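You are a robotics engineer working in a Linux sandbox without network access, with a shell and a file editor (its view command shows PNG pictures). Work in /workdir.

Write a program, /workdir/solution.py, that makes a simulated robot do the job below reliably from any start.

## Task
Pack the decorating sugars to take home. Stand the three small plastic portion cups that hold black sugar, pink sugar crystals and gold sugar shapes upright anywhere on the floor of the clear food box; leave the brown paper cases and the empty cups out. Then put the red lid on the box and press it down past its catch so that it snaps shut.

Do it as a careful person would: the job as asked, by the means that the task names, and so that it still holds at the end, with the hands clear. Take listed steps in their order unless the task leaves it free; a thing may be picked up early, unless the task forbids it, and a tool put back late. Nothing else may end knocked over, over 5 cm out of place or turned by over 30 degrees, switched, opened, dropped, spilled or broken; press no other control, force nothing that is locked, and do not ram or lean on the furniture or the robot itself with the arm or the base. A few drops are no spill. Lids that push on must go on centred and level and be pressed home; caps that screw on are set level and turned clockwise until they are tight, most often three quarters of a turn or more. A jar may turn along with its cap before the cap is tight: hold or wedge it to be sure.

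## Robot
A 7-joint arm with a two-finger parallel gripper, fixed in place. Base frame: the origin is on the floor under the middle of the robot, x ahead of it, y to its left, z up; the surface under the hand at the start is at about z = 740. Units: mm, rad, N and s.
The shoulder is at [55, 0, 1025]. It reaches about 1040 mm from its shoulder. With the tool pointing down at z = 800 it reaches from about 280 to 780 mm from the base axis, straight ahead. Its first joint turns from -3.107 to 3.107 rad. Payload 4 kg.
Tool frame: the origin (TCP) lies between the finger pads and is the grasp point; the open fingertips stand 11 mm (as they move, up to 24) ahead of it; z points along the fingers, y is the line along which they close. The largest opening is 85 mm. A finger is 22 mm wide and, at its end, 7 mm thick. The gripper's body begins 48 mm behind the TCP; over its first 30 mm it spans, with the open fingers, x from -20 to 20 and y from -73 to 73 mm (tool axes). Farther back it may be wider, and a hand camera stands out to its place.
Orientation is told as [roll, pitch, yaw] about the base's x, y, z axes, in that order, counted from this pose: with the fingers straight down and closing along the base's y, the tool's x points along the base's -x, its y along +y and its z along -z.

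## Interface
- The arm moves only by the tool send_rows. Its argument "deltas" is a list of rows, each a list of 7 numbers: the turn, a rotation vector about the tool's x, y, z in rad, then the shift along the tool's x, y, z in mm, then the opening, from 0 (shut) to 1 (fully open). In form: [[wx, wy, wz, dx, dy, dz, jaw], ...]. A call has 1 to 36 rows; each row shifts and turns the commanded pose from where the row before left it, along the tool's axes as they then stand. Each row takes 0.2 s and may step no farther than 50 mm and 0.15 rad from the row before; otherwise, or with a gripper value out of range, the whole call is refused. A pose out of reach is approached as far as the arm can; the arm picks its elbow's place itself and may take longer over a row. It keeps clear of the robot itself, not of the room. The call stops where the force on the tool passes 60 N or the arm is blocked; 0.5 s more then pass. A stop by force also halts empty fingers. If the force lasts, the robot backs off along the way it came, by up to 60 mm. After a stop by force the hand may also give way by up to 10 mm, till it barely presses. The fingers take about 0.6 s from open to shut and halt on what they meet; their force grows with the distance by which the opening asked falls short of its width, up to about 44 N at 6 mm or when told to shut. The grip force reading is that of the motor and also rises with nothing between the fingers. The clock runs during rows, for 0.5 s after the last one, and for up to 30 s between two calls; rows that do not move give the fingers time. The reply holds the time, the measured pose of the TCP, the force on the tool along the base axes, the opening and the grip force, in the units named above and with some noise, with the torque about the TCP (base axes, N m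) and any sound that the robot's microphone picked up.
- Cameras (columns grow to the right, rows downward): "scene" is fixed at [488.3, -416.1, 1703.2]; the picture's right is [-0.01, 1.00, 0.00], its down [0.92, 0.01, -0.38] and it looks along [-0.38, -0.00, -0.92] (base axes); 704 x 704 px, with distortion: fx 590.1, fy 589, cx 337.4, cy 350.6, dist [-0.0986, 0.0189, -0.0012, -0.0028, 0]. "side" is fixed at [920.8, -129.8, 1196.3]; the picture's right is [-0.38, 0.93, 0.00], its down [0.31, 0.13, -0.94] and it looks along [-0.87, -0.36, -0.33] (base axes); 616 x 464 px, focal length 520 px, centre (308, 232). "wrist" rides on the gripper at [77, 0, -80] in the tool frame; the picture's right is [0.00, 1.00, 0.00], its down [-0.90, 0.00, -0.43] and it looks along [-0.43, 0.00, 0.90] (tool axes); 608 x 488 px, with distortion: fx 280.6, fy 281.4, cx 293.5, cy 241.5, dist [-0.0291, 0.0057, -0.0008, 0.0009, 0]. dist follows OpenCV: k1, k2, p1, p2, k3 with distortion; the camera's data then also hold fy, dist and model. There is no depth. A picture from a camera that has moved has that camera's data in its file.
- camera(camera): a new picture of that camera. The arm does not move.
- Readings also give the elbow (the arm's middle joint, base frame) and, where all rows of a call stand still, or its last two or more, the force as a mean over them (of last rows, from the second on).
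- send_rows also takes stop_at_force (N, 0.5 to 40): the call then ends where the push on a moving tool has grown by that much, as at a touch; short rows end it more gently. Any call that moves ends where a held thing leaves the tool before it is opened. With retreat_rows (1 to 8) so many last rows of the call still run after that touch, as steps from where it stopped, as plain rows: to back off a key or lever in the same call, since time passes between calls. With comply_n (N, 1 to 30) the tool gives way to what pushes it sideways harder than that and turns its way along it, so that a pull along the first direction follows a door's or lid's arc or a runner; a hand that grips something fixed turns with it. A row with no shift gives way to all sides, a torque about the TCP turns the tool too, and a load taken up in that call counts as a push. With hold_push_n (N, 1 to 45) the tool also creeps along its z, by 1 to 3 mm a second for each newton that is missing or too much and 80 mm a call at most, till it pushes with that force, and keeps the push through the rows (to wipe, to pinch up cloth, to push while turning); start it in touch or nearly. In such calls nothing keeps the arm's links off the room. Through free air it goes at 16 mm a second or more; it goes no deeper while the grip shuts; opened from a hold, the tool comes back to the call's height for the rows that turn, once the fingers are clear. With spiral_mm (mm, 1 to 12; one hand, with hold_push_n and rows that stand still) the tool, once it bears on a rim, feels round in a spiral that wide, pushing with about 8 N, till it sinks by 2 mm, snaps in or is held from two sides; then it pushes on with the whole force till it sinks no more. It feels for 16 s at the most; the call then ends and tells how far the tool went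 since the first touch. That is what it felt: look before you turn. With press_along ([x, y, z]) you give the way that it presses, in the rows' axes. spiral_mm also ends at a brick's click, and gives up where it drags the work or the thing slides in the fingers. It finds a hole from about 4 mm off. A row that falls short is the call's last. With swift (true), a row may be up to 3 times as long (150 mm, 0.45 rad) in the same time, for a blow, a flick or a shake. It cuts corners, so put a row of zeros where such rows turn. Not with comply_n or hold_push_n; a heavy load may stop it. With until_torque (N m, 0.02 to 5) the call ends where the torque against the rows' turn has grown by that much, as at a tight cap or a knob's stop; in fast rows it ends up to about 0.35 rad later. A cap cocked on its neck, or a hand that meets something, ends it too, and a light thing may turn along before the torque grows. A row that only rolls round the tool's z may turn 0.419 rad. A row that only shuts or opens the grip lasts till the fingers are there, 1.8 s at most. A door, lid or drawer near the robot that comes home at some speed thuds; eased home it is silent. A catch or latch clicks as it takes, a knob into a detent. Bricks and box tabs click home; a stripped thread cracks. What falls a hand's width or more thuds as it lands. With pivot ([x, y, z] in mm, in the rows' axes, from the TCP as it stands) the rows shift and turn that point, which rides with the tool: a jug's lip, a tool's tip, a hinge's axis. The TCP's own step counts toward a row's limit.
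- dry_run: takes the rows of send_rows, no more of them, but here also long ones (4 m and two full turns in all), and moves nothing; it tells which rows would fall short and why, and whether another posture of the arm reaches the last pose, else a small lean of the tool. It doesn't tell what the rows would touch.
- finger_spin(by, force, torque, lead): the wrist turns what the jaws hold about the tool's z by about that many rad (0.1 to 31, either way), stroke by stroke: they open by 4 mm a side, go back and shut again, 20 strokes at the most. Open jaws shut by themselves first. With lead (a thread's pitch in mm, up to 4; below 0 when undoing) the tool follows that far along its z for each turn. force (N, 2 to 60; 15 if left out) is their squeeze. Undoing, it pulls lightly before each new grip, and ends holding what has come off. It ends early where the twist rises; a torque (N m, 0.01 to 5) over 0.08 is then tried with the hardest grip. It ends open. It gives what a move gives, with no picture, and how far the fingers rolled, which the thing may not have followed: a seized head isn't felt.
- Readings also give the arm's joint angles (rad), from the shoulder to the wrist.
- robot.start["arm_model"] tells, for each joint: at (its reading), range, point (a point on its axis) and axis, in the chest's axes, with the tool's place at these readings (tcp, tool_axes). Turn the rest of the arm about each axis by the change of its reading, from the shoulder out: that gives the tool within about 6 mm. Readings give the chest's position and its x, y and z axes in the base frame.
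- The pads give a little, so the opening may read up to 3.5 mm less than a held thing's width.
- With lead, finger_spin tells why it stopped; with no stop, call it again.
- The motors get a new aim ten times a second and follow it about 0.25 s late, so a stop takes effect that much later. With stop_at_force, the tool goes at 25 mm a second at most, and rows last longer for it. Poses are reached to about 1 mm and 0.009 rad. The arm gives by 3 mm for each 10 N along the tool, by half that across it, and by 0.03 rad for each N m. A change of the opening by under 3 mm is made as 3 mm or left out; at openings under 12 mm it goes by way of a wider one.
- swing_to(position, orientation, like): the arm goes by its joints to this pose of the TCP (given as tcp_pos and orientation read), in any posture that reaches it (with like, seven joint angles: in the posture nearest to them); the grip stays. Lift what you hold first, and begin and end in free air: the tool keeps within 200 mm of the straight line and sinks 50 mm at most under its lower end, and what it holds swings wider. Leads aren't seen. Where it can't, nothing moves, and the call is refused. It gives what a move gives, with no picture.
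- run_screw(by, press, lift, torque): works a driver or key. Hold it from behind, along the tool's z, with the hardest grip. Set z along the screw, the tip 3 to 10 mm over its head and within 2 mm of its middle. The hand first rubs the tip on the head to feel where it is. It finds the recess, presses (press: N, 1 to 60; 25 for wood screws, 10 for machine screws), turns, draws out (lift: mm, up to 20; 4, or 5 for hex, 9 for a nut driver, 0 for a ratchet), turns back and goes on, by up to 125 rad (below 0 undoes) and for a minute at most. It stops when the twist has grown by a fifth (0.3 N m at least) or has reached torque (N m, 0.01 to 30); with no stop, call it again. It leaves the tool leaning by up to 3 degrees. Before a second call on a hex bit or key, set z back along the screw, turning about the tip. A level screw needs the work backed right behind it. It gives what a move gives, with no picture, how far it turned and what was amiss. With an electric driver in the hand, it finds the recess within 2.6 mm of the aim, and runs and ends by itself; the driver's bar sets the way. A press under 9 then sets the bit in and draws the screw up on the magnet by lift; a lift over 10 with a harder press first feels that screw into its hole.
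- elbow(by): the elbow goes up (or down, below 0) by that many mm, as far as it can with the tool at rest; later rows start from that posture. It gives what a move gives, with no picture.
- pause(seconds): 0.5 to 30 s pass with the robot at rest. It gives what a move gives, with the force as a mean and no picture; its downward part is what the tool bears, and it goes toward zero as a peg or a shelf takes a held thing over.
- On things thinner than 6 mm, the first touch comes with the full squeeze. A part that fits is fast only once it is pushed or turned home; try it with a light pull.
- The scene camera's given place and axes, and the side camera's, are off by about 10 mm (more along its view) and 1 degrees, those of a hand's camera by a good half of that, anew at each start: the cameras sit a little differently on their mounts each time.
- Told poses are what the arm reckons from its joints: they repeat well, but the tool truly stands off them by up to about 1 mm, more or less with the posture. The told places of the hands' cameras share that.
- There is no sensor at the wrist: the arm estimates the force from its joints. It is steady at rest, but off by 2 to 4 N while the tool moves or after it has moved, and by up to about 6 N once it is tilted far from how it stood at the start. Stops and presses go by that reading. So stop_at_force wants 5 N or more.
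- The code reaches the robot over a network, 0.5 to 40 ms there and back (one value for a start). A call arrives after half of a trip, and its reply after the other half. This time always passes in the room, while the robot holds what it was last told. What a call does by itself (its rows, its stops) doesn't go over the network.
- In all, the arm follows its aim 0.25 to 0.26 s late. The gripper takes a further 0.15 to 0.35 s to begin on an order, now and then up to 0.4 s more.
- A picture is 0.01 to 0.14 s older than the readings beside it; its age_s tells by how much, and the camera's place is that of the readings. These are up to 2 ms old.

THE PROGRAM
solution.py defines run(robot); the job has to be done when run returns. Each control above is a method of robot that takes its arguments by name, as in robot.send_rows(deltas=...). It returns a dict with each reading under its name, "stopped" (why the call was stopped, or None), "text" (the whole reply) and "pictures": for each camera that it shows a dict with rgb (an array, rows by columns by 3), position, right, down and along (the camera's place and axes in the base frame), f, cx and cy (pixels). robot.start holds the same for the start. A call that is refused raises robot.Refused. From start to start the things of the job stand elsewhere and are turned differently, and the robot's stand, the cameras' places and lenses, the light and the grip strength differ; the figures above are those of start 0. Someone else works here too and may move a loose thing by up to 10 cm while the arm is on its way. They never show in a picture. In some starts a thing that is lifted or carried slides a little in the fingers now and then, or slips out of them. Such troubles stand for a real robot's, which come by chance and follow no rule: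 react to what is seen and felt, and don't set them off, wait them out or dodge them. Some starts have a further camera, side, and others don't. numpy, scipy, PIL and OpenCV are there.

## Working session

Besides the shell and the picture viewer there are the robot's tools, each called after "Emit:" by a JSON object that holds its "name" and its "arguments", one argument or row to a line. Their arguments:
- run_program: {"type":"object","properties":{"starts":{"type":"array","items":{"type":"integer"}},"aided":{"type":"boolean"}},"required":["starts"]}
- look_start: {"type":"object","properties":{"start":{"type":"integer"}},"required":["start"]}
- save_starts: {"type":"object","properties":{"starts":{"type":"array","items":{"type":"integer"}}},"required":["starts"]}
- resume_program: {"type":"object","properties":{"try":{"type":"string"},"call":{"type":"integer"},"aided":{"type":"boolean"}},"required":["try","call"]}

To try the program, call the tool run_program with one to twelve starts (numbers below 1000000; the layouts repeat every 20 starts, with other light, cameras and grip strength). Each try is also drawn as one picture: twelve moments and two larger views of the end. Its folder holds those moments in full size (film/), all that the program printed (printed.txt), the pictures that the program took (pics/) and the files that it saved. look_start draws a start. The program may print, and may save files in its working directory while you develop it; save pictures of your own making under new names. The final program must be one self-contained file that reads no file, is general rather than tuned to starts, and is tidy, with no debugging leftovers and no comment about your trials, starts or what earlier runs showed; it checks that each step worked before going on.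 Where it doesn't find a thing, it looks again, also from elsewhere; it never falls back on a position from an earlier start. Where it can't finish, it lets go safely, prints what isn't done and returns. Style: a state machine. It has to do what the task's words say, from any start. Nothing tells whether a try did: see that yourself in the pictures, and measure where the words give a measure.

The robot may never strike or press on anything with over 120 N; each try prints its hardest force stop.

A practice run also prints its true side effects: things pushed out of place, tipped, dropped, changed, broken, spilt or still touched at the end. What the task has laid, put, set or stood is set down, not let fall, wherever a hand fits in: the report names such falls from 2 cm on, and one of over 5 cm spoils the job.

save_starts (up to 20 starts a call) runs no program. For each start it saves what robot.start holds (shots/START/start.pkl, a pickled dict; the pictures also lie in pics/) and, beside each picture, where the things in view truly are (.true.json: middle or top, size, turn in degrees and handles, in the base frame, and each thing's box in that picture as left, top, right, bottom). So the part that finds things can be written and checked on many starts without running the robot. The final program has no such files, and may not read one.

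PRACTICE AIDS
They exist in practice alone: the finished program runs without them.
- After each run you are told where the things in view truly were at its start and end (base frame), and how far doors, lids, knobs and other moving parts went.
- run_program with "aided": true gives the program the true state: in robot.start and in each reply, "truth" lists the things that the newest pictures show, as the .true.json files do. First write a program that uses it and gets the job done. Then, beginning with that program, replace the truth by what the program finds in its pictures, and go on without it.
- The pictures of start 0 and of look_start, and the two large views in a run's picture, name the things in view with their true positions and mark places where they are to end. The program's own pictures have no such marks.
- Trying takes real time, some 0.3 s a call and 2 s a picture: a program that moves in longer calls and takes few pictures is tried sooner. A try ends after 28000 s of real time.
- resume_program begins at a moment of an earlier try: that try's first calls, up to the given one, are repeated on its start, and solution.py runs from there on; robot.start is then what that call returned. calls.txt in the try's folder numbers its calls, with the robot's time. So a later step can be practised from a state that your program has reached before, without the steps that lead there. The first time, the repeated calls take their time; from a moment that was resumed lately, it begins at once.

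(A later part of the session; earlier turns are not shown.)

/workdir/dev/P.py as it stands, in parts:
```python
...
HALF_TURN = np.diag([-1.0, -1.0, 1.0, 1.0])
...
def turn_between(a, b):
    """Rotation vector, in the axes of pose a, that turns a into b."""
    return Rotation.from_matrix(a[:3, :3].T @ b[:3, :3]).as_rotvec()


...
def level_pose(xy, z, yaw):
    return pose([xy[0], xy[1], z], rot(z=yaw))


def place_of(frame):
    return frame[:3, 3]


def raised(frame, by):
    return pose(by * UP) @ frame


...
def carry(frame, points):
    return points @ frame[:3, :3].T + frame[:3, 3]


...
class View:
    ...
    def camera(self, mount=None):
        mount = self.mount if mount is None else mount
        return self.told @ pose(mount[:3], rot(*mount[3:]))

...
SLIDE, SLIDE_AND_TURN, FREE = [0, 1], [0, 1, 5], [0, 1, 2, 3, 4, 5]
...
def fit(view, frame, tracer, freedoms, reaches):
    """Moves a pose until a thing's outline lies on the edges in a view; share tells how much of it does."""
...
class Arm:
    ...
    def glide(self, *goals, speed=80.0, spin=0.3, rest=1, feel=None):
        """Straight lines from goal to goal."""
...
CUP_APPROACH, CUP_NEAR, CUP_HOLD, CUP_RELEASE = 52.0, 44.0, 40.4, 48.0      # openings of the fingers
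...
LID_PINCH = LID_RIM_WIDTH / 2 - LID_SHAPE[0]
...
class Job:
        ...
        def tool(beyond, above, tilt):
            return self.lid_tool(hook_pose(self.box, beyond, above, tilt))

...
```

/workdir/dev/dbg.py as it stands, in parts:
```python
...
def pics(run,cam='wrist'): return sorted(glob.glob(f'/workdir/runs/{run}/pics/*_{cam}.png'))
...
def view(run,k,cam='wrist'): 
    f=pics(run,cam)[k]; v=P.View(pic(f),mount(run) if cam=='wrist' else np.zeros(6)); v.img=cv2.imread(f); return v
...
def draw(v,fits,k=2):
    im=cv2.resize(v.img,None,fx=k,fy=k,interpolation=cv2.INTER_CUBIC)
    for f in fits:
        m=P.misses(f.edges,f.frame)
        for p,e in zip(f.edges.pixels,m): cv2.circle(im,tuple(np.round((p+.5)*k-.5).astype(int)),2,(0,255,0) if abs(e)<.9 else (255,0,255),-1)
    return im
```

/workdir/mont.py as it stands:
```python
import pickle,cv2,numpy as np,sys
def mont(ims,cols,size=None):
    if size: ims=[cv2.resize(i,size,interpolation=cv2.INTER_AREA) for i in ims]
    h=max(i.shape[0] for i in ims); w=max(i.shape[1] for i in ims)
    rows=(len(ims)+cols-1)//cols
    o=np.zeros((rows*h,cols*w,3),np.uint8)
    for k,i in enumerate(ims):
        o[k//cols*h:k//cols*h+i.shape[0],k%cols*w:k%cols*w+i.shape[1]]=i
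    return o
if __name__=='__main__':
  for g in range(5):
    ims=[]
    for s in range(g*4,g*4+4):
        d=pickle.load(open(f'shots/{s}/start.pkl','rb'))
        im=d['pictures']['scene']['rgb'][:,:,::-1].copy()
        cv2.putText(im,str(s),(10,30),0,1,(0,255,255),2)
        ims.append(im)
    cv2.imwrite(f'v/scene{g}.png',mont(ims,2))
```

Emit:
{"name": "run_program", "arguments": {
  "starts": [100,101,102,103,104,5]
}}

```text
start 100: the program ran to its end; ended at 150 s after 110 calls; force stops 0; side effects: box was pushed out of place; picture: runs/021_start100/film.png
truly, at the start (base frame, mm): portion cup of black sugar middle [148.0, -702.0, 755.0], turned -158.0 degrees; box top [1.0, -515.0, 744.0], turned 123.0 degrees; portion cup of pink sugar crystals middle [387.0, -709.0, 755.0], turned 45.0 degrees; portion cup of gold sugar shapes middle [425.0, -684.0, 755.0], turned 45.0 degrees; take-home box middle [1.0, -515.0, 774.0], turned 123.0 degrees; lid middle [297.0, -311.0, 758.0], turned 45.0 degrees; baking case of rainbow sprinkles middle [301.0, -651.0, 755.0], turned 45.0 degrees; baking case of sugar pearls middle [385.0, -622.0, 755.0], turned 45.0 degrees; wiping cloth middle [445.0, -463.0, 741.0], its own corners [[441.0, -586.0, 742.0], [564.0, -470.0, 742.0], [450.0, -346.0, 741.0], [327.0, -461.0, 741.0]], 100% lying open; table sponge middle [51.0, -779.0, 756.0]; frog pattern card middle [216.0, -782.0, 740.0], its own corners [[188.0, -907.0, 740.0], [341.0, -755.0, 740.0], [243.0, -656.0, 740.0], [90.0, -808.0, 740.0]], 100% lying open
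truly, at the end (base frame, mm): portion cup of black sugar middle [1.0, -504.0, 755.0], turned 152.0 degrees; box top [-47.0, -585.0, 744.0], turned 127.0 degrees; portion cup of pink sugar crystals middle [387.0, -709.0, 755.0], turned 45.0 degrees; portion cup of gold sugar shapes middle [425.0, -684.0, 755.0], turned 45.0 degrees; take-home box middle [-47.0, -585.0, 774.0], turned 127.0 degrees; table sponge middle [51.0, -779.0, 756.0]; baking case of rainbow sprinkles middle [301.0, -651.0, 755.0], turned 45.0 degrees; lid middle [297.0, -311.0, 758.0], turned 45.0 degrees; frog pattern card middle [216.0, -782.0, 740.0], its own corners [[188.0, -907.0, 740.0], [341.0, -755.0, 740.0], [243.0, -656.0, 740.0], [90.0, -808.0, 740.0]], 100% lying open; baking case of sugar pearls middle [385.0, -622.0, 755.0], turned 45.0 degrees
   0.0 s  calibrate
          mount [2.1, 0.52, -11.16, -0.6, 0.06, 0.74] [ 296.  -312.3  767. ] [44.9] 0.99 False
  18.0 s  find_box
          box [  -0.8 -516.1  808. ] [123.1] 0.85
          packed {}
  27.9 s  find_cups
          grasp black 9.6 0.05
  36.7 s  pick_cup
          again [ 0.1 -0.1  0. ]
          grip 40.7 1.2
          in hand 0.52
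  46.1 s  carry_cup
          still [-0.8  0.4] [-0.] 0.57
  50.2 s  stand_cup
  58.1 s  find_box
          box [ -38.5 -563.9  808. ] [5.5] 0.26
          box [ -48.5 -585.5  808. ] [126.9] 0.85
          packed {}
  77.5 s  find_cups
          grasp black 1.7 0.0
  87.2 s  pick_cup
          again None
  89.7 s  find_cups
          grasp black 1.6 0.0
  92.1 s  pick_cup
          again None
  94.6 s  find_cups
          grasp black 1.6 0.0
  97.0 s  pick_cup
          again None
  99.5 s  find_cups
          grasp black 1.6 0.0
 101.9 s  pick_cup
          again None
 104.4 s  find_cups
          grasp black 1.7 0.0
 106.8 s  pick_cup
          again None
 109.3 s  find_cups
          grasp black 1.9 0.0
 111.7 s  pick_cup
          again None
 114.2 s  find_cups
          grasp black 1.7 0.0
 116.6 s  pick_cup
          again None
 119.2 s  find_cups
          grasp black 1.5 0.0
 121.6 s  pick_cup
          again None
 124.1 s  find_cups
          grasp black 1.4 0.0
 126.5 s  pick_cup
          again None
 129.0 s  find_cups
          grasp black 1.6 0.0
 131.4 s  pick_cup
          again None
 133.9 s  find_cups
          grasp black 1.8 0.0
 136.3 s  pick_cup
          again None
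 138.8 s  find_cups
          grasp black 1.9 0.0
 141.2 s  pick_cup
          again None
 143.8 s  find_cups
          grasp black 1.7 0.0
 146.2 s  pick_cup
          again None
Gave up, because the step 'find_cups' failed too often. Not done: the cup of black sugar is not packed; the cup of pink sugar is not packed; the cup of gold sugar is not packed; the lid is not shut

start 101: the program ran to its end; ended at 449 s after 290 calls; force stops 0; side effects: cup black tipped; picture: runs/021_start101/film.png
truly, at the start (base frame, mm): portion cup of black sugar middle [647.0, -67.0, 755.0], turned 90.0 degrees; box top [327.0, -37.0, 744.0], turned -49.0 degrees; portion cup of pink sugar crystals middle [675.0, -27.0, 755.0], turned 90.0 degrees; portion cup of gold sugar shapes middle [674.0, 182.0, 755.0], turned -172.0 degrees; take-home box middle [327.0, -37.0, 774.0], turned -49.0 degrees; wiping cloth middle [542.0, 188.0, 741.0], its own corners [[626.0, 98.0, 742.0], [631.0, 267.0, 742.0], [463.0, 274.0, 741.0], [458.0, 105.0, 741.0]], 100% lying open; lid middle [330.0, 190.0, 758.0], turned 90.0 degrees; pan of teal food paint middle [684.0, 350.0, 747.0], turned 78.0 degrees; baking case of sugar pearls middle [612.0, 33.0, 755.0], turned 90.0 degrees; pan of pink food paint middle [710.0, 432.0, 747.0], turned 98.0 degrees; pan of yellow food paint middle [678.0, 497.0, 747.0], turned 115.0 degrees; baking case of rainbow sprinkles middle [574.0, -47.0, 755.0], turned 90.0 degrees; teaspoon middle [330.0, 535.0, 747.0], turned -180.0 degrees
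truly, at the end (base frame, mm): portion cup of black sugar middle [350.0, -71.0, 762.0], turned 122.0 degrees; box top [348.0, -70.0, 744.0], turned -54.0 degrees; portion cup of pink sugar crystals middle [373.0, -39.0, 759.0], turned 75.0 degrees; portion cup of gold sugar shapes middle [387.0, -99.0, 759.0], turned 120.0 degrees; take-home box middle [348.0, -70.0, 774.0], turned -54.0 degrees; kitchen cleaner spray trigger middle [235.0, -767.0, 965.0], turned to -0.0 degrees (shut 0.0, open 20.0); kitchen cleaner spray middle [235.0, -730.0, 875.0], turned 90.0 degrees; brush water beaker middle [330.0, -690.0, 790.0], turned 90.0 degrees; kitchen roll middle [290.0, -870.0, 855.0], turned 90.0 degrees; wide blue brush middle [528.0, -698.0, 743.0], turned -166.0 degrees; fine red brush middle [529.0, -746.0, 743.0], turned -175.0 degrees; table sponge middle [487.0, -315.0, 756.0]
truly, parts that move: kitchen cleaner spray trigger turns from 0 (shut) to 20 (open) degrees: -0 at the start, -0 to -0 on the way, -0 at the end
2.9  3.3  0.2] 0.43 12.0
          still [-0.4 -0.2] [-0.] 0.47
 140.7 s  seat_lid
          near end 3.5
          near end 3.5
          near end 3.4
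          near end 3.0
 163.7 s  carry_lid
          held [-0.4 -0.1  3.7] [-1.6 -2.8 -0.3] 0.49 12.0
          still [ 5.1 -0.3] [0.] 0.51
 165.6 s  seat_lid
          near end 3.6
          near end 3.5
          near end 3.4
          near end 3.5
 189.4 s  carry_lid
          held [-0.1 -0.2  1.8] [-1.1 -1.3 -0.1] 0.48 12.0
          still [5.  0.2] [0.1] 0.48
 191.3 s  seat_lid
          near end 4.0
          near end 4.2
          near end 4.3
          near end 4.0
 214.9 s  carry_lid
          held [ 0.2 -0.2  1.5] [-1.  -1.1 -0.2] 0.48 12.0
          still [4.9 0.1] [-0.1] 0.47
 216.8 s  seat_lid
          near end 24.0
          near end 23.9
          near end 23.5
          near end 23.5
          stopped: stopped in row 1: the held thing left the tool; the commanded pose is now the measured one
 237.8 s  recover
 240.5 s  pinch_lid
          lid [336.7 -48.3 825.7] [132.9   7.8]
          again [-0.1  0.3 -0.9] 0.93
          pinched [-0.9 -0.6  0. ] [-0.  -0.  -0.2] bias [0.1 0.2 1.3] [-1.6 -0.2  0. ] 855.1
          held [0.7 1.7 7.8] [-7.5  0.   0.2] 0.43 12.0
 252.3 s  carry_lid
          held [-0.6 -0.3 -3.7] [3.2 0.5 0.1] 0.46 12.0
          still [3.5 4.4] [-4.1] 0.28
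 254.4 s  find_box
          box [339.2 -57.5 808. ] [127.3] 0.94
 257.6 s  carry_lid
          held [0.2 0.7 2.1] [-1.9 -0.2  0.1] 0.43 12.0
          still [ 0.3 -0.8] [-0.2] 0.49
 261.1 s  seat_lid
          near end 7.0
          near end 6.7
          near end 6.8
          near end 7.0
 283.9 s  carry_lid
          held [-0.1 -0.8 -0.4] [ 0.2 -2.4 -0.4] 0.48 12.0
          still [6.3 0.3] [0.] 0.48
 285.8 s  seat_lid
          near end 2.5
          near end 2.7
          near end 2.9
          near end 3.1
 309.8 s  carry_lid
          held [-0.3  0.4  1.1] [-0.8 -1.1  0.2] 0.48 12.0
          still [ 4.3 -0.6] [-0.8] 0.35
 311.7 s  seat_lid
          near end 2.5
          near end 2.6
          near end 2.8
          near end 2.6
 335.1 s  carry_lid
          held [-0.   0.2  0.4] [-0.9 -0.8  0.2] 0.48 12.0
 337.1 s  put_lid_back
 347.6 s  find_box
          box [348.4 -70.  808. ] [126.2] 1.0
          packed {'pink': [10.0, -38.0], 'gold': [-47.0, -14.0]}
 358.9 s  find_cups
Gave up, because the cup of black sugar wasn't found standing upright. Not done: the cup of black sugar is not packed; the lid is not shut

start 102: the program ran to its end; ended at 179 s after 133 calls; force stops 0; side effects: none; picture: runs/021_start102/film.png
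truly, at the start (base frame, mm): portion cup of black sugar middle [529.0, -2.0, 755.0], turned -26.0 degrees; box top [353.0, 78.0, 744.0], turned -117.0 degrees; portion cup of pink sugar crystals middle [725.0, 123.0, 755.0], turned 90.0 degrees; portion cup of gold sugar shapes middle [579.0, 191.0, 755.0], turned 66.0 degrees; take-home box middle [353.0, 78.0, 774.0], turned -117.0 degrees; lid middle [380.0, 340.0, 758.0], turned 90.0 degrees; wiping cloth middle [592.0, 338.0, 741.0], its own corners [[676.0, 248.0, 742.0], [681.0, 417.0, 742.0], [513.0, 424.0, 741.0], [508.0, 255.0, 741.0]], 100% lying open; baking case of sugar pearls middle [662.0, 183.0, 755.0], turned 90.0 degrees; baking case of rainbow sprinkles middle [624.0, 103.0, 755.0], turned 90.0 degrees; teaspoon middle [380.0, 685.0, 747.0], turned -180.0 degrees
truly, at the end (base frame, mm): portion cup of black sugar middle [325.0, 75.0, 759.0], turned -38.0 degrees; box top [351.0, 73.0, 744.0], turned -117.0 degrees; portion cup of pink sugar crystals middle [370.0, 52.0, 759.0], turned 52.0 degrees; portion cup of gold sugar shapes middle [369.0, 107.0, 759.0], turned 110.0 degrees; take-home box middle [351.0, 73.0, 774.0], turned -117.0 degrees; lid middle [351.0, 73.0, 806.0], turned 63.0 degrees; baking case of rainbow sprinkles middle [624.0, 103.0, 755.0], turned 90.0 degrees; table sponge middle [537.0, -165.0, 756.0]; baking case of sugar pearls middle [662.0, 183.0, 755.0], turned 90.0 degrees; frog pattern card middle [655.0, -50.0, 740.0], its own corners [[725.0, -158.0, 740.0], [726.0, 58.0, 740.0], [586.0, 58.0, 740.0], [585.0, -158.0, 740.0]], 100% lying open; wiping cloth middle [592.0, 338.0, 741.0], its own corners [[676.0, 248.0, 742.0], [681.0, 417.0, 742.0], [513.0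, 424.0, 741.0], [508.0, 255.0, 741.0]], 100% lying open
   0.0 s  calibrate
          mount [-1.88, -3.38, -5.02, -0.87, 0.09, 0.07] [380.1 340.1 767. ] [90.] 1.0 False
  18.2 s  find_box
          box [336.8  86.5 808. ] [63.4] 0.4
          box [353.1  77.7 808. ] [63.3] 0.96
          packed {}
  35.3 s  find_cups
          grasp black 10.0 0.0
  42.5 s  pick_cup
          again [-0.1  0.   0. ]
          grip 40.3 0.8
          in hand 0.57
  51.8 s  carry_cup
          still [ 0.5 -0.2] [-0.] 0.85
  55.2 s  stand_cup
  63.7 s  find_box
          box [353.1  78.1 808. ] [63.2] 0.97
          packed {'black': [-10.0, 24.0]}
  66.0 s  find_cups
          grasp pink 10.0 0.0
  74.5 s  pick_cup
          again [-0.   0.2  0. ]
          grip 40.9 1.1
          in hand 0.31
  84.4 s  carry_cup
          still [-0.2 -0.4] [-0.1] 0.81
  88.8 s  stand_cup
  97.2 s  find_box
          box [353.3  78.  808. ] [63.2] 0.97
          packed {'black': [-10.0, 24.0], 'pink': [-10.0, -26.0]}
  99.8 s  find_cups
          grasp gold 10.0 0.0
 107.1 s  pick_cup
          again [-0.3  0.3  0. ]
          grip 41.2 1.4
          in hand 0.3
 116.6 s  carry_cup
          still [0.6 0.2] [0.] 0.73
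 120.0 s  stand_cup
 128.3 s  find_box
          box [353.4  78.2 808. ] [63.3] 0.97
          packed {'black': [-10.0, 24.0], 'pink': [-10.0, -26.0], 'gold': [39.0, -1.0]}
 130.9 s  pinch_lid
          lid [380.1 339.8 767. ] [90.  0.]
          again [0.2 0.3 0. ] 0.94
          pinched [-0.2 -0.5  0. ] [0. 0. 0.] bias [ 0.  -0.1 -0.9] [ 0.7  0.2 -0. ] 787.5
          held [ 0.2 -0.4 -0.5] [ 0.5 -0.1 -0. ] 0.54 11.9
 148.3 s  carry_lid
          held [-0.1  0.2 -0. ] [ 0.   0.1 -0. ] 0.5 11.9
          still [-0.4 -0.7] [-0.2] 0.51
 151.4 s  seat_lid
          near end -0.0
 163.1 s  press_lid
          lid [350.9  72.5 816.2] [62.8  0.6]
          touch 0.1
          pressed True 19.4 -1.5
 177.6 s  check_lid
          lid [351.   72.8 815.3] [62.8  0.6]
Done: the three cups are in the box and its lid has snapped shut.

start 103: the program ran to its end; ended at 196 s after 143 calls; force stops 0; side effects: none; picture: runs/021_start103/film.png
truly, at the start (base frame, mm): portion cup of black sugar middle [647.0, -67.0, 755.0], turned 90.0 degrees; box top [320.0, -162.0, 744.0], turned 26.0 degrees; portion cup of pink sugar crystals middle [675.0, -27.0, 755.0], turned 90.0 degrees; portion cup of gold sugar shapes middle [675.0, 141.0, 755.0], turned 5.0 degrees; take-home box middle [320.0, -162.0, 774.0], turned 26.0 degrees; table sponge middle [487.0, -315.0, 756.0]; frog pattern card middle [605.0, -200.0, 740.0], its own corners [[675.0, -308.0, 740.0], [676.0, -92.0, 740.0], [536.0, -92.0, 740.0], [535.0, -308.0, 740.0]], 100% lying open; baking case of rainbow sprinkles middle [574.0, -47.0, 755.0], turned 90.0 degrees; baking case of sugar pearls middle [612.0, 33.0, 755.0], turned 90.0 degrees
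truly, at the end (base frame, mm): portion cup of black sugar middle [320.0, -196.0, 759.0], turned 17.0 degrees; box top [317.0, -165.0, 744.0], turned 26.0 degrees; portion cup of pink sugar crystals middle [298.0, -150.0, 759.0], turned -6.0 degrees; portion cup of gold sugar shapes middle [352.0, -150.0, 759.0], turned 17.0 degrees; take-home box middle [317.0, -165.0, 774.0], turned 26.0 degrees; lid middle [317.0, -165.0, 806.0], turned 25.0 degrees; table sponge middle [487.0, -315.0, 756.0]; baking case of rainbow sprinkles middle [574.0, -47.0, 755.0], turned 90.0 degrees; frog pattern card middle [605.0, -200.0, 740.0], its own corners [[675.0, -308.0, 740.0], [676.0, -92.0, 740.0], [536.0, -92.0, 740.0], [535.0, -308.0, 740.0]], 100% lying open; baking case of sugar pearls middle [612.0, 33.0, 755.0], turned 90.0 degrees
   0.0 s  calibrate
          mount [3.01, 1.43, -10.08, -0.55, -0.33, 0.37] [329.9 190.7 767. ] [90.1] 0.99 False
  19.3 s  find_box
          box [ 321. -162.  808.] [25.9] 0.97
          packed {}
  29.1 s  find_cups
          grasp pink 9.7 0.0
  36.3 s  pick_cup
          again [-0.4  0.1  0. ]
          grip 41.1 2.3
          in hand 0.33
  46.6 s  carry_cup
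          still [-0.1 -0.6] [0.] 0.88
  52.1 s  stand_cup
  59.9 s  find_box
          box [ 320.8 -162.2  808. ] [25.9] 0.97
          packed {'pink': [-10.0, 22.0]}
  61.6 s  find_cups
          grasp black 9.9 0.0
  64.9 s  pick_cup
          again [-0.2  0.1  0. ]
          grip 40.7 1.2
          in hand 0.58
  75.7 s  carry_cup
          still [-0.1 -0.3] [-0.1] 0.77
  80.4 s  stand_cup
  88.4 s  find_box
          box [ 320.9 -161.9  808. ] [25.9] 0.97
          packed {'black': [-10.0, -29.0], 'pink': [-10.0, 22.0]}
  90.6 s  find_cups
          grasp gold 10.0 0.0
  98.7 s  pick_cup
          again [ 0.  -0.4  0. ]
          grip 41.1 1.8
          in hand 0.29
 107.6 s  carry_cup
          still [ 0.7 -0.2] [-0.] 0.76
 113.3 s  stand_cup
 121.5 s  find_box
          box [ 320.8 -162.3  808. ] [25.9] 0.97
          packed {'black': [-10.0, -29.0], 'pink': [-10.0, 22.0], 'gold': [39.0, -2.0]}
 124.3 s  pinch_lid
          lid [330.4 190.8 767. ] [90.1  0. ]
          again [-0.1  0.1  0. ] 0.9
          pinched [0.1 0.  0. ] [0.  0.  0.1] bias [ 0.2 -0.2 -1. ] [0.9 0.3 0. ] 787.5
          held [-0.   0.   0.4] [-0.1  0.   0.1] 0.54 12.1
 140.2 s  carry_lid
          stopped: stopped in row 5: the held thing left the tool; the commanded pose is now the measured one
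 141.8 s  recover
 144.6 s  pinch_lid
          lid [349.1 169.  767. ] [83.7  0. ]
          again [ 0.6 -0.5  0. ] 0.92
          pinched [-0.1 -0.2  0. ] [ 0.   0.  -0.2] bias [ 0.1 -0.1 -1.3] [ 1.   0.3 -0. ] 787.2
          held [-0.1 -0.2  0.2] [ 0.1 -0.  -0. ] 0.55 12.1
 158.4 s  carry_lid
          held [-0.1 -0.7 -2.8] [ 0.2  1.6 -0.2] 0.57 12.1
          still [-0.2 -0.6] [0.] 0.52
 162.0 s  seat_lid
          near end 1.0
 173.0 s  press_lid
          lid [ 316.8 -164.8  815.9] [25.4  0.4]
          touch 0.1
          pressed True 33.3 -1.9
 193.2 s  check_lid
          lid [ 317.3 -165.3  815.2] [25.4  0.4]
Done: the three cups are in the box and its lid has snapped shut.

start 104: the program ran to its end; ended at 194 s after 140 calls; force stops 0; side effects: none; picture: runs/021_start104/film.png
truly, at the start (base frame, mm): portion cup of black sugar middle [417.0, 697.0, 755.0], turned 180.0 degrees; box top [442.0, 321.0, 744.0], turned -112.0 degrees; portion cup of pink sugar crystals middle [378.0, 725.0, 755.0], turned 180.0 degrees; portion cup of gold sugar shapes middle [230.0, 719.0, 755.0], turned 73.0 degrees; take-home box middle [442.0, 321.0, 774.0], turned -112.0 degrees; teaspoon middle [-185.0, 380.0, 747.0], turned -90.0 degrees; teaspoon middle [-221.0, 362.0, 747.0], turned -92.0 degrees; teaspoon middle [-257.0, 384.0, 747.0], turned -94.0 degrees; side plate middle [-290.0, 580.0, 750.0], turned 180.0 degrees; lid middle [160.0, 380.0, 758.0], turned 180.0 degrees; pan of yellow food paint middle [-147.0, 728.0, 747.0], turned -155.0 degrees; wiping cloth middle [163.0, 592.0, 741.0], its own corners [[252.0, 676.0, 742.0], [84.0, 681.0, 742.0], [76.0, 513.0, 741.0], [245.0, 508.0, 741.0]], 100% lying open; pan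 of teal food paint middle [0.0, 734.0, 747.0], turned 168.0 degrees; pan of pink food paint middle [-82.0, 760.0, 747.0], turned -172.0 degrees
truly, at the end (base frame, mm): portion cup of black sugar middle [459.0, 300.0, 759.0], turned 96.0 degrees; box top [440.0, 317.0, 744.0], turned -112.0 degrees; portion cup of pink sugar crystals middle [412.0, 318.0, 759.0], turned -127.0 degrees; portion cup of gold sugar shapes middle [455.0, 353.0, 759.0], turned 65.0 degrees; take-home box middle [440.0, 317.0, 774.0], turned -112.0 degrees; lid middle [440.0, 317.0, 806.0], turned 68.0 degrees; baking case of rainbow sprinkles middle [397.0, 623.0, 755.0], turned 180.0 degrees; baking case of sugar pearls middle [318.0, 662.0, 755.0], turned 180.0 degrees; table sponge middle [665.0, 537.0, 756.0]; wiping cloth middle [163.0, 592.0, 741.0], its own corners [[252.0, 676.0, 742.0], [84.0, 681.0, 742.0], [76.0, 513.0, 741.0], [245.0, 508.0, 741.0]], 100% lying open; frog pattern card middle [550.0, 655.0, 740.0], its own corners [[659.0, 725.0, 740.0], [443.0, 725.0, 740.0], [442.0, 585.0, 740.0], [658.0, 585.0, 740.0]], 100% lying open
   0.0 s  calibrate
          stopped: stopped in row 3: the arm was blocked (arm near the robot's body); the commanded pose is now the measured one
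   1.0 s  recover
          stopped: stopped in row 3: the arm was blocked (arm near the robot's body); the commanded pose is now the measured one
   3.0 s  recover
          stopped: stopped in row 2: the arm was blocked (arm near the robot's body); the commanded pose is now the measured one
   4.8 s  recover
   6.8 s  calibrate
          mount [-2.04, 1.47, -6.16, 0.22, 0.92, -0.72] [160.3 379.9 767. ] [180.] 0.99 False
  24.9 s  find_box
          box [441.6 321.  808. ] [68.] 0.91
          packed {}
  34.5 s  find_cups
          grasp pink -1.1 0.4
  42.0 s  pick_cup
          again [ 0.3 -0.3  0. ]
          grip 40.8 0.8
          in hand 0.46
  52.2 s  carry_cup
          still [ 0.4 -0.4] [-0.] 0.69
  57.6 s  stand_cup
  65.4 s  find_box
          box [441.8 321.1 808. ] [68.] 0.93
          packed {'pink': [-10.0, 26.0]}
  69.5 s  find_cups
          grasp black 5.2 0.3
  73.1 s  pick_cup
          again [-0.1 -0.4  0. ]
          grip 41.1 2.2
          in hand 0.71
  84.9 s  carry_cup
          still [0.  0.1] [-0.1] 0.76
  90.1 s  stand_cup
  99.2 s  find_box
          box [441.8 321.  808. ] [68.] 0.92
          packed {'black': [-9.0, -24.0], 'pink': [-10.0, 26.0]}
 101.9 s  find_cups
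          grasp gold 8.8 0.15
 110.0 s  pick_cup
          again [0.1 0.1 0. ]
          grip 40.8 1.4
          in hand 0.4
 119.7 s  carry_cup
          still [0.6 0.2] [-0.1] 0.77
 125.2 s  stand_cup
 133.4 s  find_box
          box [441.7 321.1 808. ] [68.] 0.92
          packed {'black': [-9.0, -24.0], 'pink': [-10.0, 26.0], 'gold': [38.0, -0.0]}
 135.3 s  pinch_lid
          lid [160.3 380.1 767. ] [180.   0.]
          again [-0.5  0.2  0. ] 0.94
          pinched [ 0.3 -0.5  0. ] [ 0.   0.  -0.1] bias [ 0.  -0.1 -1.3] [1.1 0.1 0.1] 787.1
          held [-0.1 -0.1 -0.6] [ 0.5  0.  -0.1] 0.48 12.1
 151.6 s  carry_lid
          held [0.3 0.5 2.3] [-1.7 -0.2 -0.2] 0.5 12.1
          still [ 0.  -0.7] [0.2] 0.49
 157.7 s  seat_lid
          near end 1.8
 168.8 s  press_lid
          lid [441.1 318.1 816.5] [68.7  0.4]
          touch 0.0
          pressed True 34.5 -1.8
 192.2 s  check_lid
          lid [440.  317.3 815.2] [68.5  0.4]
Done: the three cups are in the box and its lid has snapped shut.

start 5: the program ran to its end; ended at 206 s after 127 calls; force stops 0; side effects: cup pink tipped; picture: runs/021_start5/film.png
truly, at the start (base frame, mm): portion cup of black sugar middle [797.0, 33.0, 755.0], turned 90.0 degrees; box top [414.0, -93.0, 744.0], turned -17.0 degrees; portion cup of pink sugar crystals middle [825.0, 73.0, 755.0], turned 90.0 degrees; portion cup of gold sugar shapes middle [853.0, 142.0, 755.0], turned -169.0 degrees; take-home box middle [414.0, -93.0, 774.0], turned -17.0 degrees; lid middle [480.0, 290.0, 758.0], turned 90.0 degrees; wiping cloth middle [692.0, 288.0, 741.0], its own corners [[776.0, 198.0, 742.0], [781.0, 367.0, 742.0], [613.0, 374.0, 741.0], [608.0, 205.0, 741.0]], 100% lying open
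truly, at the end (base frame, mm): portion cup of black sugar middle [412.0, -70.0, 759.0], turned 153.0 degrees; box top [414.0, -93.0, 744.0], turned -17.0 degrees; portion cup of pink sugar crystals middle [824.0, 74.0, 758.0], turned 87.0 degrees; portion cup of gold sugar shapes middle [853.0, 142.0, 755.0], turned -169.0 degrees; take-home box middle [414.0, -93.0, 774.0], turned -17.0 degrees; kitchen cleaner spray trigger middle [385.0, -667.0, 965.0], turned to -0.0 degrees (shut 0.0, open 20.0); kitchen cleaner spray middle [385.0, -630.0, 875.0], turned 90.0 degrees; kitchen roll middle [440.0, -770.0, 855.0], turned 90.0 degrees; brush water beaker middle [480.0, -590.0, 790.0], turned 90.0 degrees
truly, parts that move: kitchen cleaner spray trigger turns from 0 (shut) to 20 (open) degrees: -0 at the start, -0 to -0 on the way, -0 at the end
   0.0 s  calibrate
          mount [0.99, 4.97, -3.84, -0.98, 0.57, 2.49] [477.9 289.9 767. ] [88.4] 0.38 True
  18.1 s  calibrate
          mount [-0.56, 3.33, -3.81, -0.57, 0.43, 2.71] [475.5 290.9 767. ] [88.3] 0.14 True
  68.4 s  calibrate
          mount [2.26, 4.89, -3.75, -0.63, 1.19, -0.66] [480.2 289.9 767. ] [90.2] 0.99 True
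  84.1 s  find_box
          survey scene 1 [ -0.2  -0.2 -23.1   1.4   0.1   0.1]
          box [413.9 -94.  808. ] [163.2] 0.7
          packed {}
  95.7 s  find_cups
          grasp black 8.8 0.15
 103.6 s  pick_cup
          again [ 0.1 -0.5  0. ]
          grip 40.7 0.6
          in hand 0.59
 114.7 s  carry_cup
          still [0.6 1.8] [0.2] 0.35
 119.8 s  stand_cup
 127.7 s  find_box
          survey scene 2 [ -0.1   1.6 -22.2   1.6   0.    0.4]
          box [413.1 -93.9 808. ] [163.1] 0.95
          packed {}
 147.1 s  find_cups
Gave up, because the cup of black sugar wasn't found standing upright. Not done: the cup of black sugar is not packed; the cup of pink sugar is not packed; the cup of gold sugar is not packed; the lid is not shut
```

View /workdir/runs/021_start100/film.png

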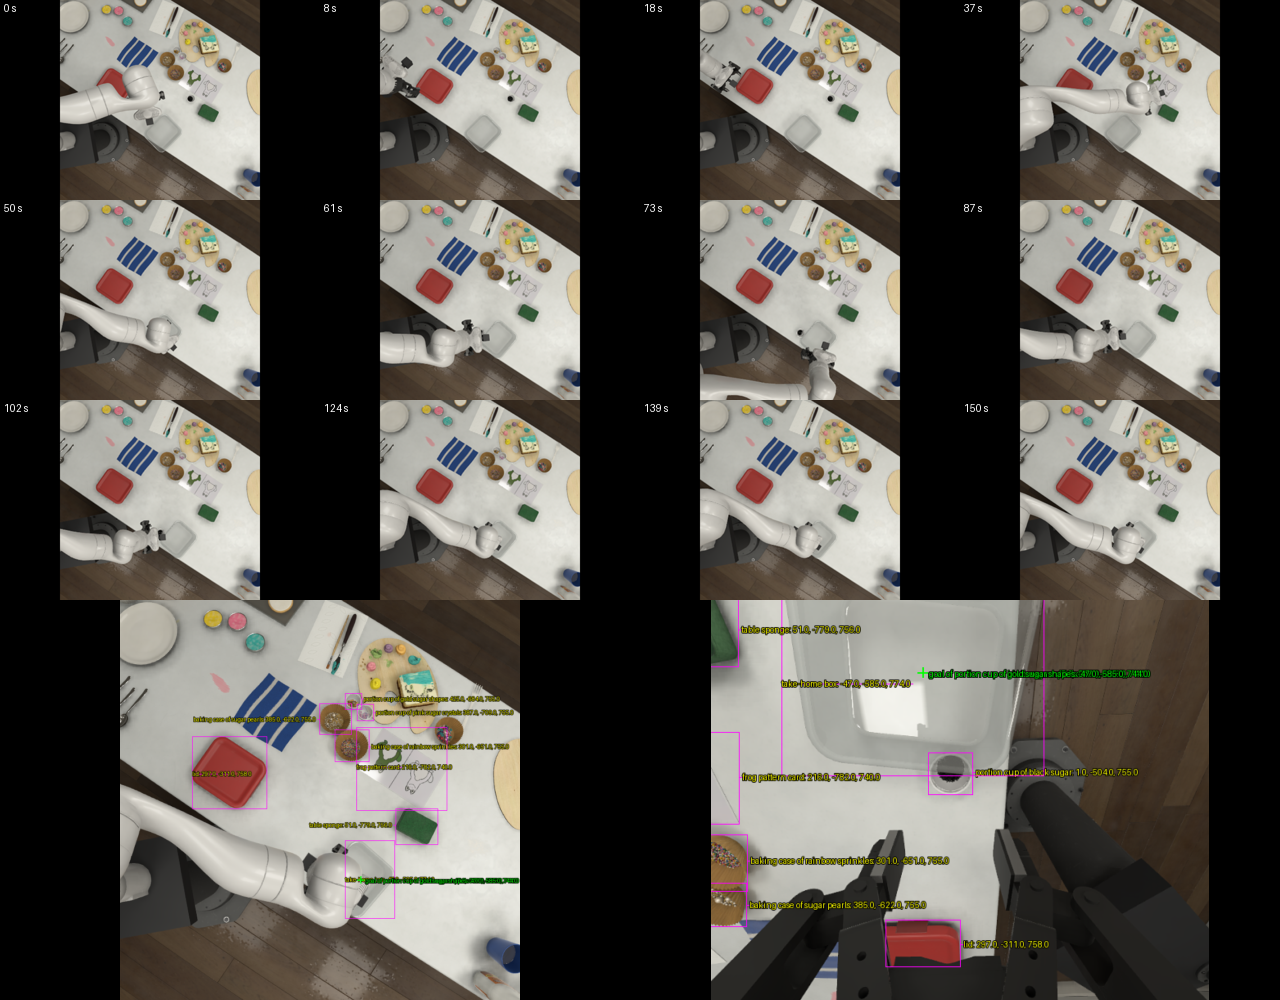

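```bash
cd /workdir && sed -n 36,56p runs/021_start100/calls.txt | cut -c1-220; ls runs/021_start100/film runs/021_start100/pics/*.png | tr '\n' ' ' | sed 's#runs/021_start100/pics/##g'
```

```text
36 51.9 s send_rows
37 53.2 s send_rows
38 54.4 s send_rows
39 55.5 s send_rows
40 56.6 s send_rows
41 58.1 s send_rows
42 60.6 s send_rows
43 60.6 s camera
44 64.1 s send_rows
45 65.6 s send_rows
46 65.6 s camera
47 68.0 s send_rows
48 68.0 s camera
49 72.7 s send_rows
50 72.7 s camera
51 77.5 s send_rows
52 77.5 s camera
53 80.9 s send_rows
54 80.9 s camera
55 82.4 s send_rows
56 84.3 s send_rows
000_scene.png 000_side.png 000_wrist.png 002_scene.png 004_wrist.png 007_wrist.png 009_wrist.png 012_wrist.png 014_wrist.png 015_scene.png 019_wrist.png 021_wrist.png 022_scene.png 025_wrist.png 028_wrist.png 030_wrist.png 038_wrist.png 041_wrist.png 051_wrist.png 054_wrist.png 057_wrist.png 060_wrist.png 062_wrist.png 065_wrist.png 068_wrist.png 071_wrist.png 073_wrist.png 075_wrist.png 078_wrist.png 080_wrist.png 082_wrist.png 085_wrist.png 087_wrist.png 089_wrist.png 092_wrist.png 094_wrist.png 096_wrist.png 099_wrist.png 101_wrist.png 103_wrist.png 106_wrist.png 108_wrist.png 110_wrist.png 113_wrist.png 115_wrist.png 117_wrist.png 120_wrist.png 122_wrist.png 124_wrist.png 127_wrist.png 129_wrist.png  runs/021_start100/film: 00_0s.png 01_8s.png 02_18s.png 03_37s.png 04_50s.png 05_61s.png 06_73s.png 07_87s.png 08_102s.png 09_124s.png 10_139s.png 11_150s.png 
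```

```bash
cd /workdir && sed -n 28,37p runs/021_start100/calls.txt; cat > dev/e16.py <<'E'
def tr(r):
    return [(t['name'][:9],*t['centre'],t.get('yaw'),t.get('tilt')) for n in ('portion cup of black sugar','take-home box') for t in r['truth'] if t['name']==n]
def run(robot):
    a=Arm(robot); a.jaw=CUP_HOLD
    print(place_of(a.tool),tr(robot.start))
    for k in range(9):
        a.glide(raised(a.tool,-10),speed=60); print(a.reply['clock'],place_of(a.tool),a.reply['force'],tr(a.reply))
        if k in (2,4,6): robot.camera(camera='wrist')
E
cat dev/P.py dev/e16.py > solution.py
```

```text
28 41.0 s send_rows
29 42.4 s send_rows
30 43.3 s send_rows
31 44.2 s send_rows
32 46.1 s send_rows
33 46.1 s camera
34 50.2 s send_rows
35 50.3 s camera
36 51.9 s send_rows
37 53.2 s send_rows
```

Emit:
{"name": "resume_program", "arguments": {
  "try": "021_start100",
  "call": 35,
  "aided": true
}}

```text
start 100: the program ran to its end; ended at 59 s after 12 calls; force stops 0; side effects: cup black is still touched; picture: runs/022_start100/film.png
truly, at the start (base frame, mm): portion cup of black sugar middle [148.0, -702.0, 755.0], turned -158.0 degrees; box top [1.0, -515.0, 744.0], turned 123.0 degrees; portion cup of pink sugar crystals middle [387.0, -709.0, 755.0], turned 45.0 degrees; portion cup of gold sugar shapes middle [425.0, -684.0, 755.0], turned 45.0 degrees; take-home box middle [1.0, -515.0, 774.0], turned 123.0 degrees; lid middle [297.0, -311.0, 758.0], turned 45.0 degrees; baking case of rainbow sprinkles middle [301.0, -651.0, 755.0], turned 45.0 degrees; baking case of sugar pearls middle [385.0, -622.0, 755.0], turned 45.0 degrees; wiping cloth middle [445.0, -463.0, 741.0], its own corners [[441.0, -586.0, 742.0], [564.0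, -470.0, 742.0], [450.0, -346.0, 741.0], [327.0, -461.0, 741.0]], 100% lying open; table sponge middle [51.0, -779.0, 756.0]; frog pattern card middle [216.0, -782.0, 740.0], its own corners [[188.0, -907.0, 740.0], [341.0, -755.0, 740.0], [243.0, -656.0, 740.0], [90.0, -808.0, 740.0]], 100% lying open
truly, at the end (base frame, mm): portion cup of black sugar middle [16.0, -493.0, 762.0], turned 138.0 degrees; box top [-42.0, -581.0, 744.0], turned 123.0 degrees; portion cup of pink sugar crystals middle [387.0, -709.0, 755.0], turned 45.0 degrees; portion cup of gold sugar shapes middle [425.0, -684.0, 755.0], turned 45.0 degrees; take-home box middle [-42.0, -581.0, 774.0], turned 123.0 degrees; table sponge middle [51.0, -779.0, 756.0]; baking case of rainbow sprinkles middle [301.0, -651.0, 755.0], turned 45.0 degrees; lid middle [297.0, -311.0, 758.0], turned 45.0 degrees; frog pattern card middle [216.0, -782.0, 740.0], its own corners [[188.0, -907.0, 740.0], [341.0, -755.0, 740.0], [243.0, -656.0, 740.0], [90.0, -808.0, 740.0]], 100% lying open; baking case of sugar pearls middle [385.0, -622.0, 755.0], turned 45.0 degrees; wiping cloth middle [445.0, -463.0, 741.0], its own corners [[441.0, -586.0, 742.0], [564.0, -470.0, 742.0], [450.0, -346.0, 741.0], [327.0, -461.0, 741.0]], 100% lying open
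[  15.  -494.5  870.9] [('portion c', 17.0, -494.0, 852.0, 138.0, 0), ('take-home', 1.0, -515.0, 774.0, 123.0, 0)]
51.2 [  15.  -493.9  860.5] [0.8, -0.8, 1.8] [('portion c', 17.0, -493.0, 842.0, 138.0, 0), ('take-home', -36.0, -571.0, 774.0, 123.0, 0)]
52.1 [  13.9 -494.2  850.8] [2.0, 1.5, 1.1] [('portion c', 16.0, -494.0, 832.0, 138.0, 0), ('take-home', -42.0, -581.0, 774.0, 123.0, 0)]
53.0 [  14.1 -493.5  840.7] [1.3, 1.1, 1.8] [('portion c', 16.0, -493.0, 822.0, 138.0, 0), ('take-home', -42.0, -581.0, 774.0, 123.0, 0)]
54.0 [  14.2 -494.   830.5] [1.1, 1.1, 2.7] [('portion c', 16.0, -494.0, 812.0, 138.0, 0), ('take-home', -42.0, -581.0, 774.0, 123.0, 0)]
54.9 [  14.7 -493.6  820.8] [-0.4, 2.1, 2.9] [('portion c', 16.0, -493.0, 802.0, 138.0, 0), ('take-home', -42.0, -581.0, 774.0, 123.0, 0)]
55.9 [  14.5 -494.2  810.5] [-0.1, 1.5, 3.0] [('portion c', 16.0, -494.0, 792.0, 138.0, 0), ('take-home', -42.0, -581.0, 774.0, 123.0, 0)]
56.8 [  14.4 -493.8  800.1] [0.7, 3.1, 3.8] [('portion c', 16.0, -493.0, 782.0, 138.0, 0), ('take-home', -42.0, -581.0, 774.0, 123.0, 0)]
57.7 [  14.5 -494.3  790.9] [-0.1, -1.3, 3.9] [('portion c', 16.0, -494.0, 772.0, 138.0, 0), ('take-home', -42.0, -581.0, 774.0, 123.0, 0)]
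58.6 [  14.5 -493.5  780.4] [-0.4, -0.9, 3.3] [('portion c', 16.0, -493.0, 762.0, 138.0, 0), ('take-home', -42.0, -581.0, 774.0, 123.0, 0)]
```

View /workdir/runs/021_start101/film.png

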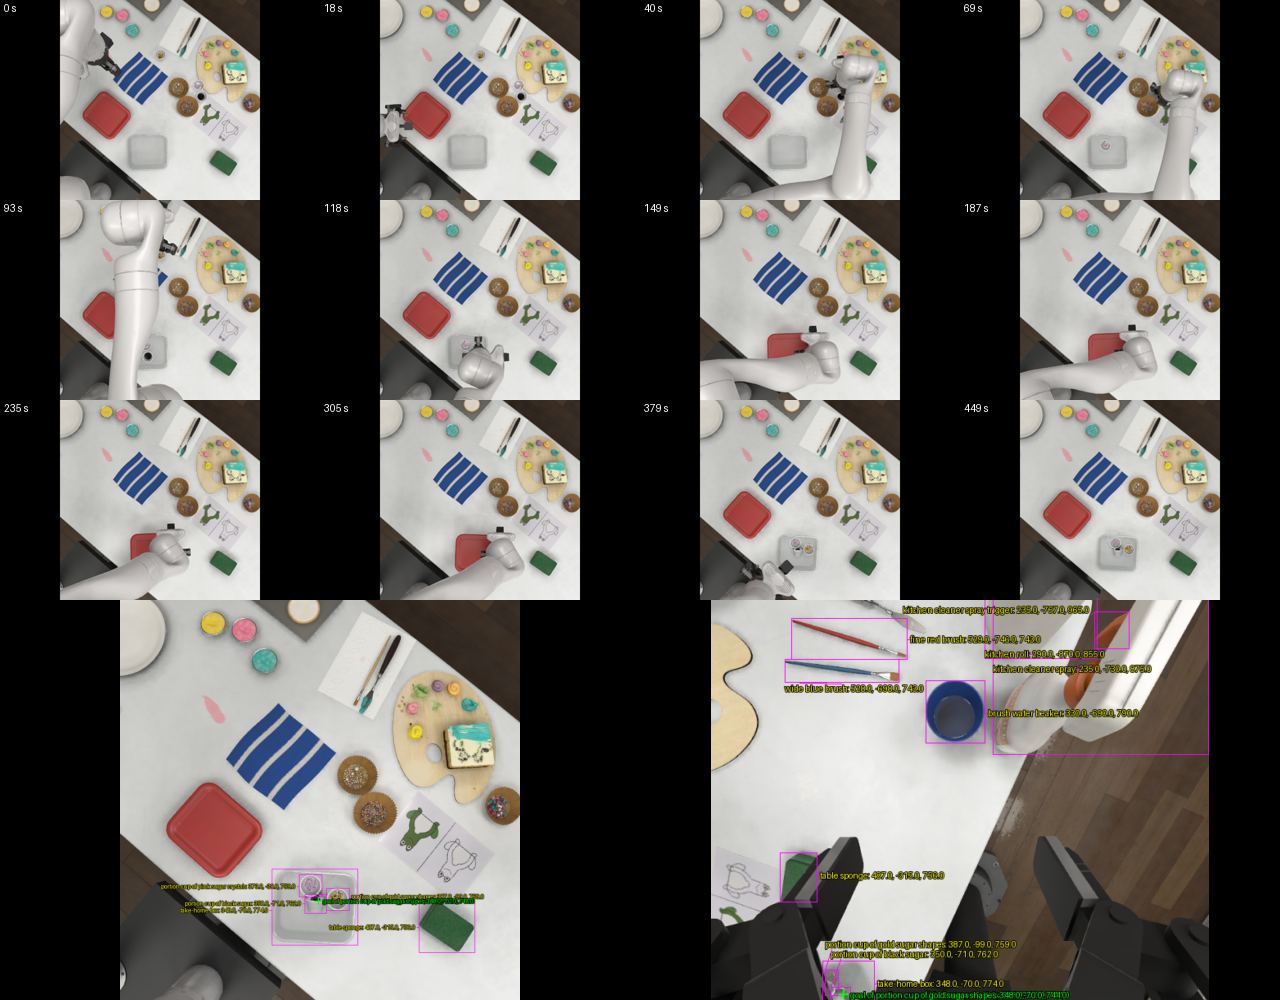

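```bash
cd /workdir && grep -n -A14 "pinch_lid" runs/021_start101/printed.txt | head -16; grep camera runs/021_start101/calls.txt | tr '\n' ';' | cut -c300-; echo; ls runs/021_start101/pics/*wrist.png | sed 's#.*/##' | tr '\n' ' '
```

```text
42: 121.0 s  pinch_lid
43-          lid [330.4 190.  767. ] [89.9  0. ]
44-          again [0.5 0.  0. ] 0.93
45-          pinched [ 0.7 -0.6  0. ] [ 0.   0.  -0.1] bias [0.2 0.2 1.9] [-1.9  0.2  0. ] 787.3
46-          held [-0.  -0.4  0.4] [-0.1 -0.   0. ] 0.4 12.0
47- 137.6 s  carry_lid
48-          held [ 0.   0.4 -1. ] [-2.9  3.3  0.2] 0.43 12.0
49-          still [-0.4 -0.2] [-0.] 0.47
50- 140.7 s  seat_lid
51-          near end 3.5
52-          near end 3.5
53-          near end 3.4
54-          near end 3.0
55- 163.7 s  carry_lid
56-          held [-0.4 -0.1  3.7] [-1.6 -2.8 -0.3] 0.49 12.0
--
54 72.9 s camera;56 77.3 s camera;64 87.3 s camera;65 87.9 s camera;68 92.9 s camera;70 95.2 s camera;72 96.9 s camera;79 105.0 s camera;81 110.4 s camera;89 121.0 s camera;91 124.0 s camera;93 126.2 s camera;99 133.3 s camera;103 137.6 s camera;105 140.7 s camera;119 165.6 s camera;133 191.3 s camera;147 216.8 s camera;163 242.4 s camera;165 244.6 s camera;170 250.9 s camera;172 252.3 s camera;174 254.4 s camera;176 257.7 s camera;178 261.1 s camera;192 285.8 s camera;206 311.7 s camera;220 337.1 s camera;227 349.7 s camera;229 353.7 s camera;231 358.9 s camera;232 359.0 s camera;235 363.6 s camera;237 367.8 s camera;239 370.0 s camera;242 373.4 s camera;245 378.7 s camera;246 378.8 s camera;248 381.9 s camera;250 384.7 s camera;253 388.8 s camera;255 391.7 s camera;257 393.1 s camera;260 397.3 s camera;262 400.6 s camera;264 405.6 s camera;266 408.1 s camera;268 409.6 s camera;271 413.7 s camera;273 416.3 s camera;276 420.5 s camera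;279 425.9 s camera;281 430.1 s camera;284 439.7 s camera;286 442.3 s camera;288 446.0 s camera;290 448.6 s camera;

000_wrist.png 004_wrist.png 007_wrist.png 009_wrist.png 012_wrist.png 014_wrist.png 019_wrist.png 021_wrist.png 025_wrist.png 028_wrist.png 030_wrist.png 039_wrist.png 041_wrist.png 051_wrist.png 054_wrist.png 056_wrist.png 064_wrist.png 067_wrist.png 076_wrist.png 081_wrist.png 083_wrist.png 085_wrist.png 094_wrist.png 096_wrist.png 106_wrist.png 108_wrist.png 111_wrist.png 118_wrist.png 122_wrist.png 125_wrist.png 141_wrist.png 158_wrist.png 174_wrist.png 192_wrist.png 194_wrist.png 200_wrist.png 202_wrist.png 204_wrist.png 206_wrist.png 209_wrist.png 224_wrist.png 240_wrist.png 255_wrist.png 263_wrist.png 265_wrist.png 267_wrist.png 271_wrist.png 273_wrist.png 275_wrist.png 278_wrist.png 282_wrist.png 285_wrist.png 287_wrist.png 290_wrist.png 292_wrist.png 294_wrist.png 297_wrist.png 300_wrist.png 302_wrist.png 304_wrist.png 306_wrist.png 309_wrist.png 311_wrist.png 314_wrist.png 318_wrist.png 320_wrist.png 323_wrist.png 325_wrist.png 328_wrist.png 330_wrist.png 
```

```bash
cd /workdir && cat > a.py <<'E'
import sys; sys.path.insert(0,'dev')
from dbg import *
from P import *
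run='021_start101'; F=pics(run); ims=[]
def V(n): return view(run,[k for k,f in enumerate(F) if f[-13:-10]==n][0])
v=V('118'); T=tool(v); lid=fit(v,level_pose([331.5,190],767,np.radians(89.9)),trace_lid,SLIDE_AND_TURN,(12,6,2)).frame
if (np.linalg.inv(lid)@T)[0,3]>0: lid=lid@HALF_TURN
H=np.linalg.inv(T)@lid
for n in ('118','122','125','141','158','174','192','200','204','209','224','263'):
    v=V(n); T=tool(v); f=fit(v,T@H,trace_lid,FREE,(24,12,6,2)); d=np.linalg.inv(T@H)@f.frame
    near=carry(d,np.array([LID_PINCH,0,0]))-[LID_PINCH,0,0]
    print(n,np.round(T[2,3]),place_of(d),np.degrees(turn_between(np.eye(4),d)),'near',near,round(f.share,2))
    im=draw(v,[f],1); cv2.putText(im,n,(10,30),0,1,(0,255,255),2); ims.append(im)
cv2.imwrite('v/a.png',mont(ims,4,(480,385)))
E
python3 a.py
```

```text
118 787.0 [-0.19 -0.18 -1.95] [ 1.88 -0.24 -0.  ] near [-0.19 -0.17 -2.28] 0.42
122 877.0 [-0.19 -0.09 -1.64] [ 1.86 -0.19  0.09] near [-0.19 -0.22 -1.91] 0.4
125 877.0 [ 0.24  0.25 -2.9 ] [-1.14  3.1   0.15] near [0.36 0.08 1.35] 0.44
141 873.0 [0.04 0.51 0.57] [-2.64  0.32  0.07] near [0.05 0.42 1.01] 0.48
158 874.0 [0.03 0.52 2.34] [-3.78 -1.05 -0.02] near [0.04 0.5  0.9 ] 0.49
174 874.0 [-0.01 -0.4   1.14] [-2.07 -2.16 -0.04] near [ 0.05 -0.4  -1.83] 0.42
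192 923.0 [0. 0. 0.] [-0. -0.  0.] near [ 0. -0.  0.] 0.0
200 855.0 [0.3  1.1  5.69] [-5.17 -0.41 -0.23] near [0.3  1.39 5.11] 0.46
204 870.0 [0.13 0.7  2.04] [-2.47  0.4   0.  ] near [0.13 0.71 2.58] 0.47
209 874.0 [0.16 1.26 4.1 ] [-4.33  0.28  0.05] near [0.16 1.21 4.49] 0.44
224 872.0 [-0.07 -0.2   0.1 ] [-0.86 -2.14 -0.08] near [-0.01 -0.11 -2.84] 0.4
263 922.0 [-0.  0.  0.] [-0.  0. -0.] near [ 0. -0.  0.] 0.0
```

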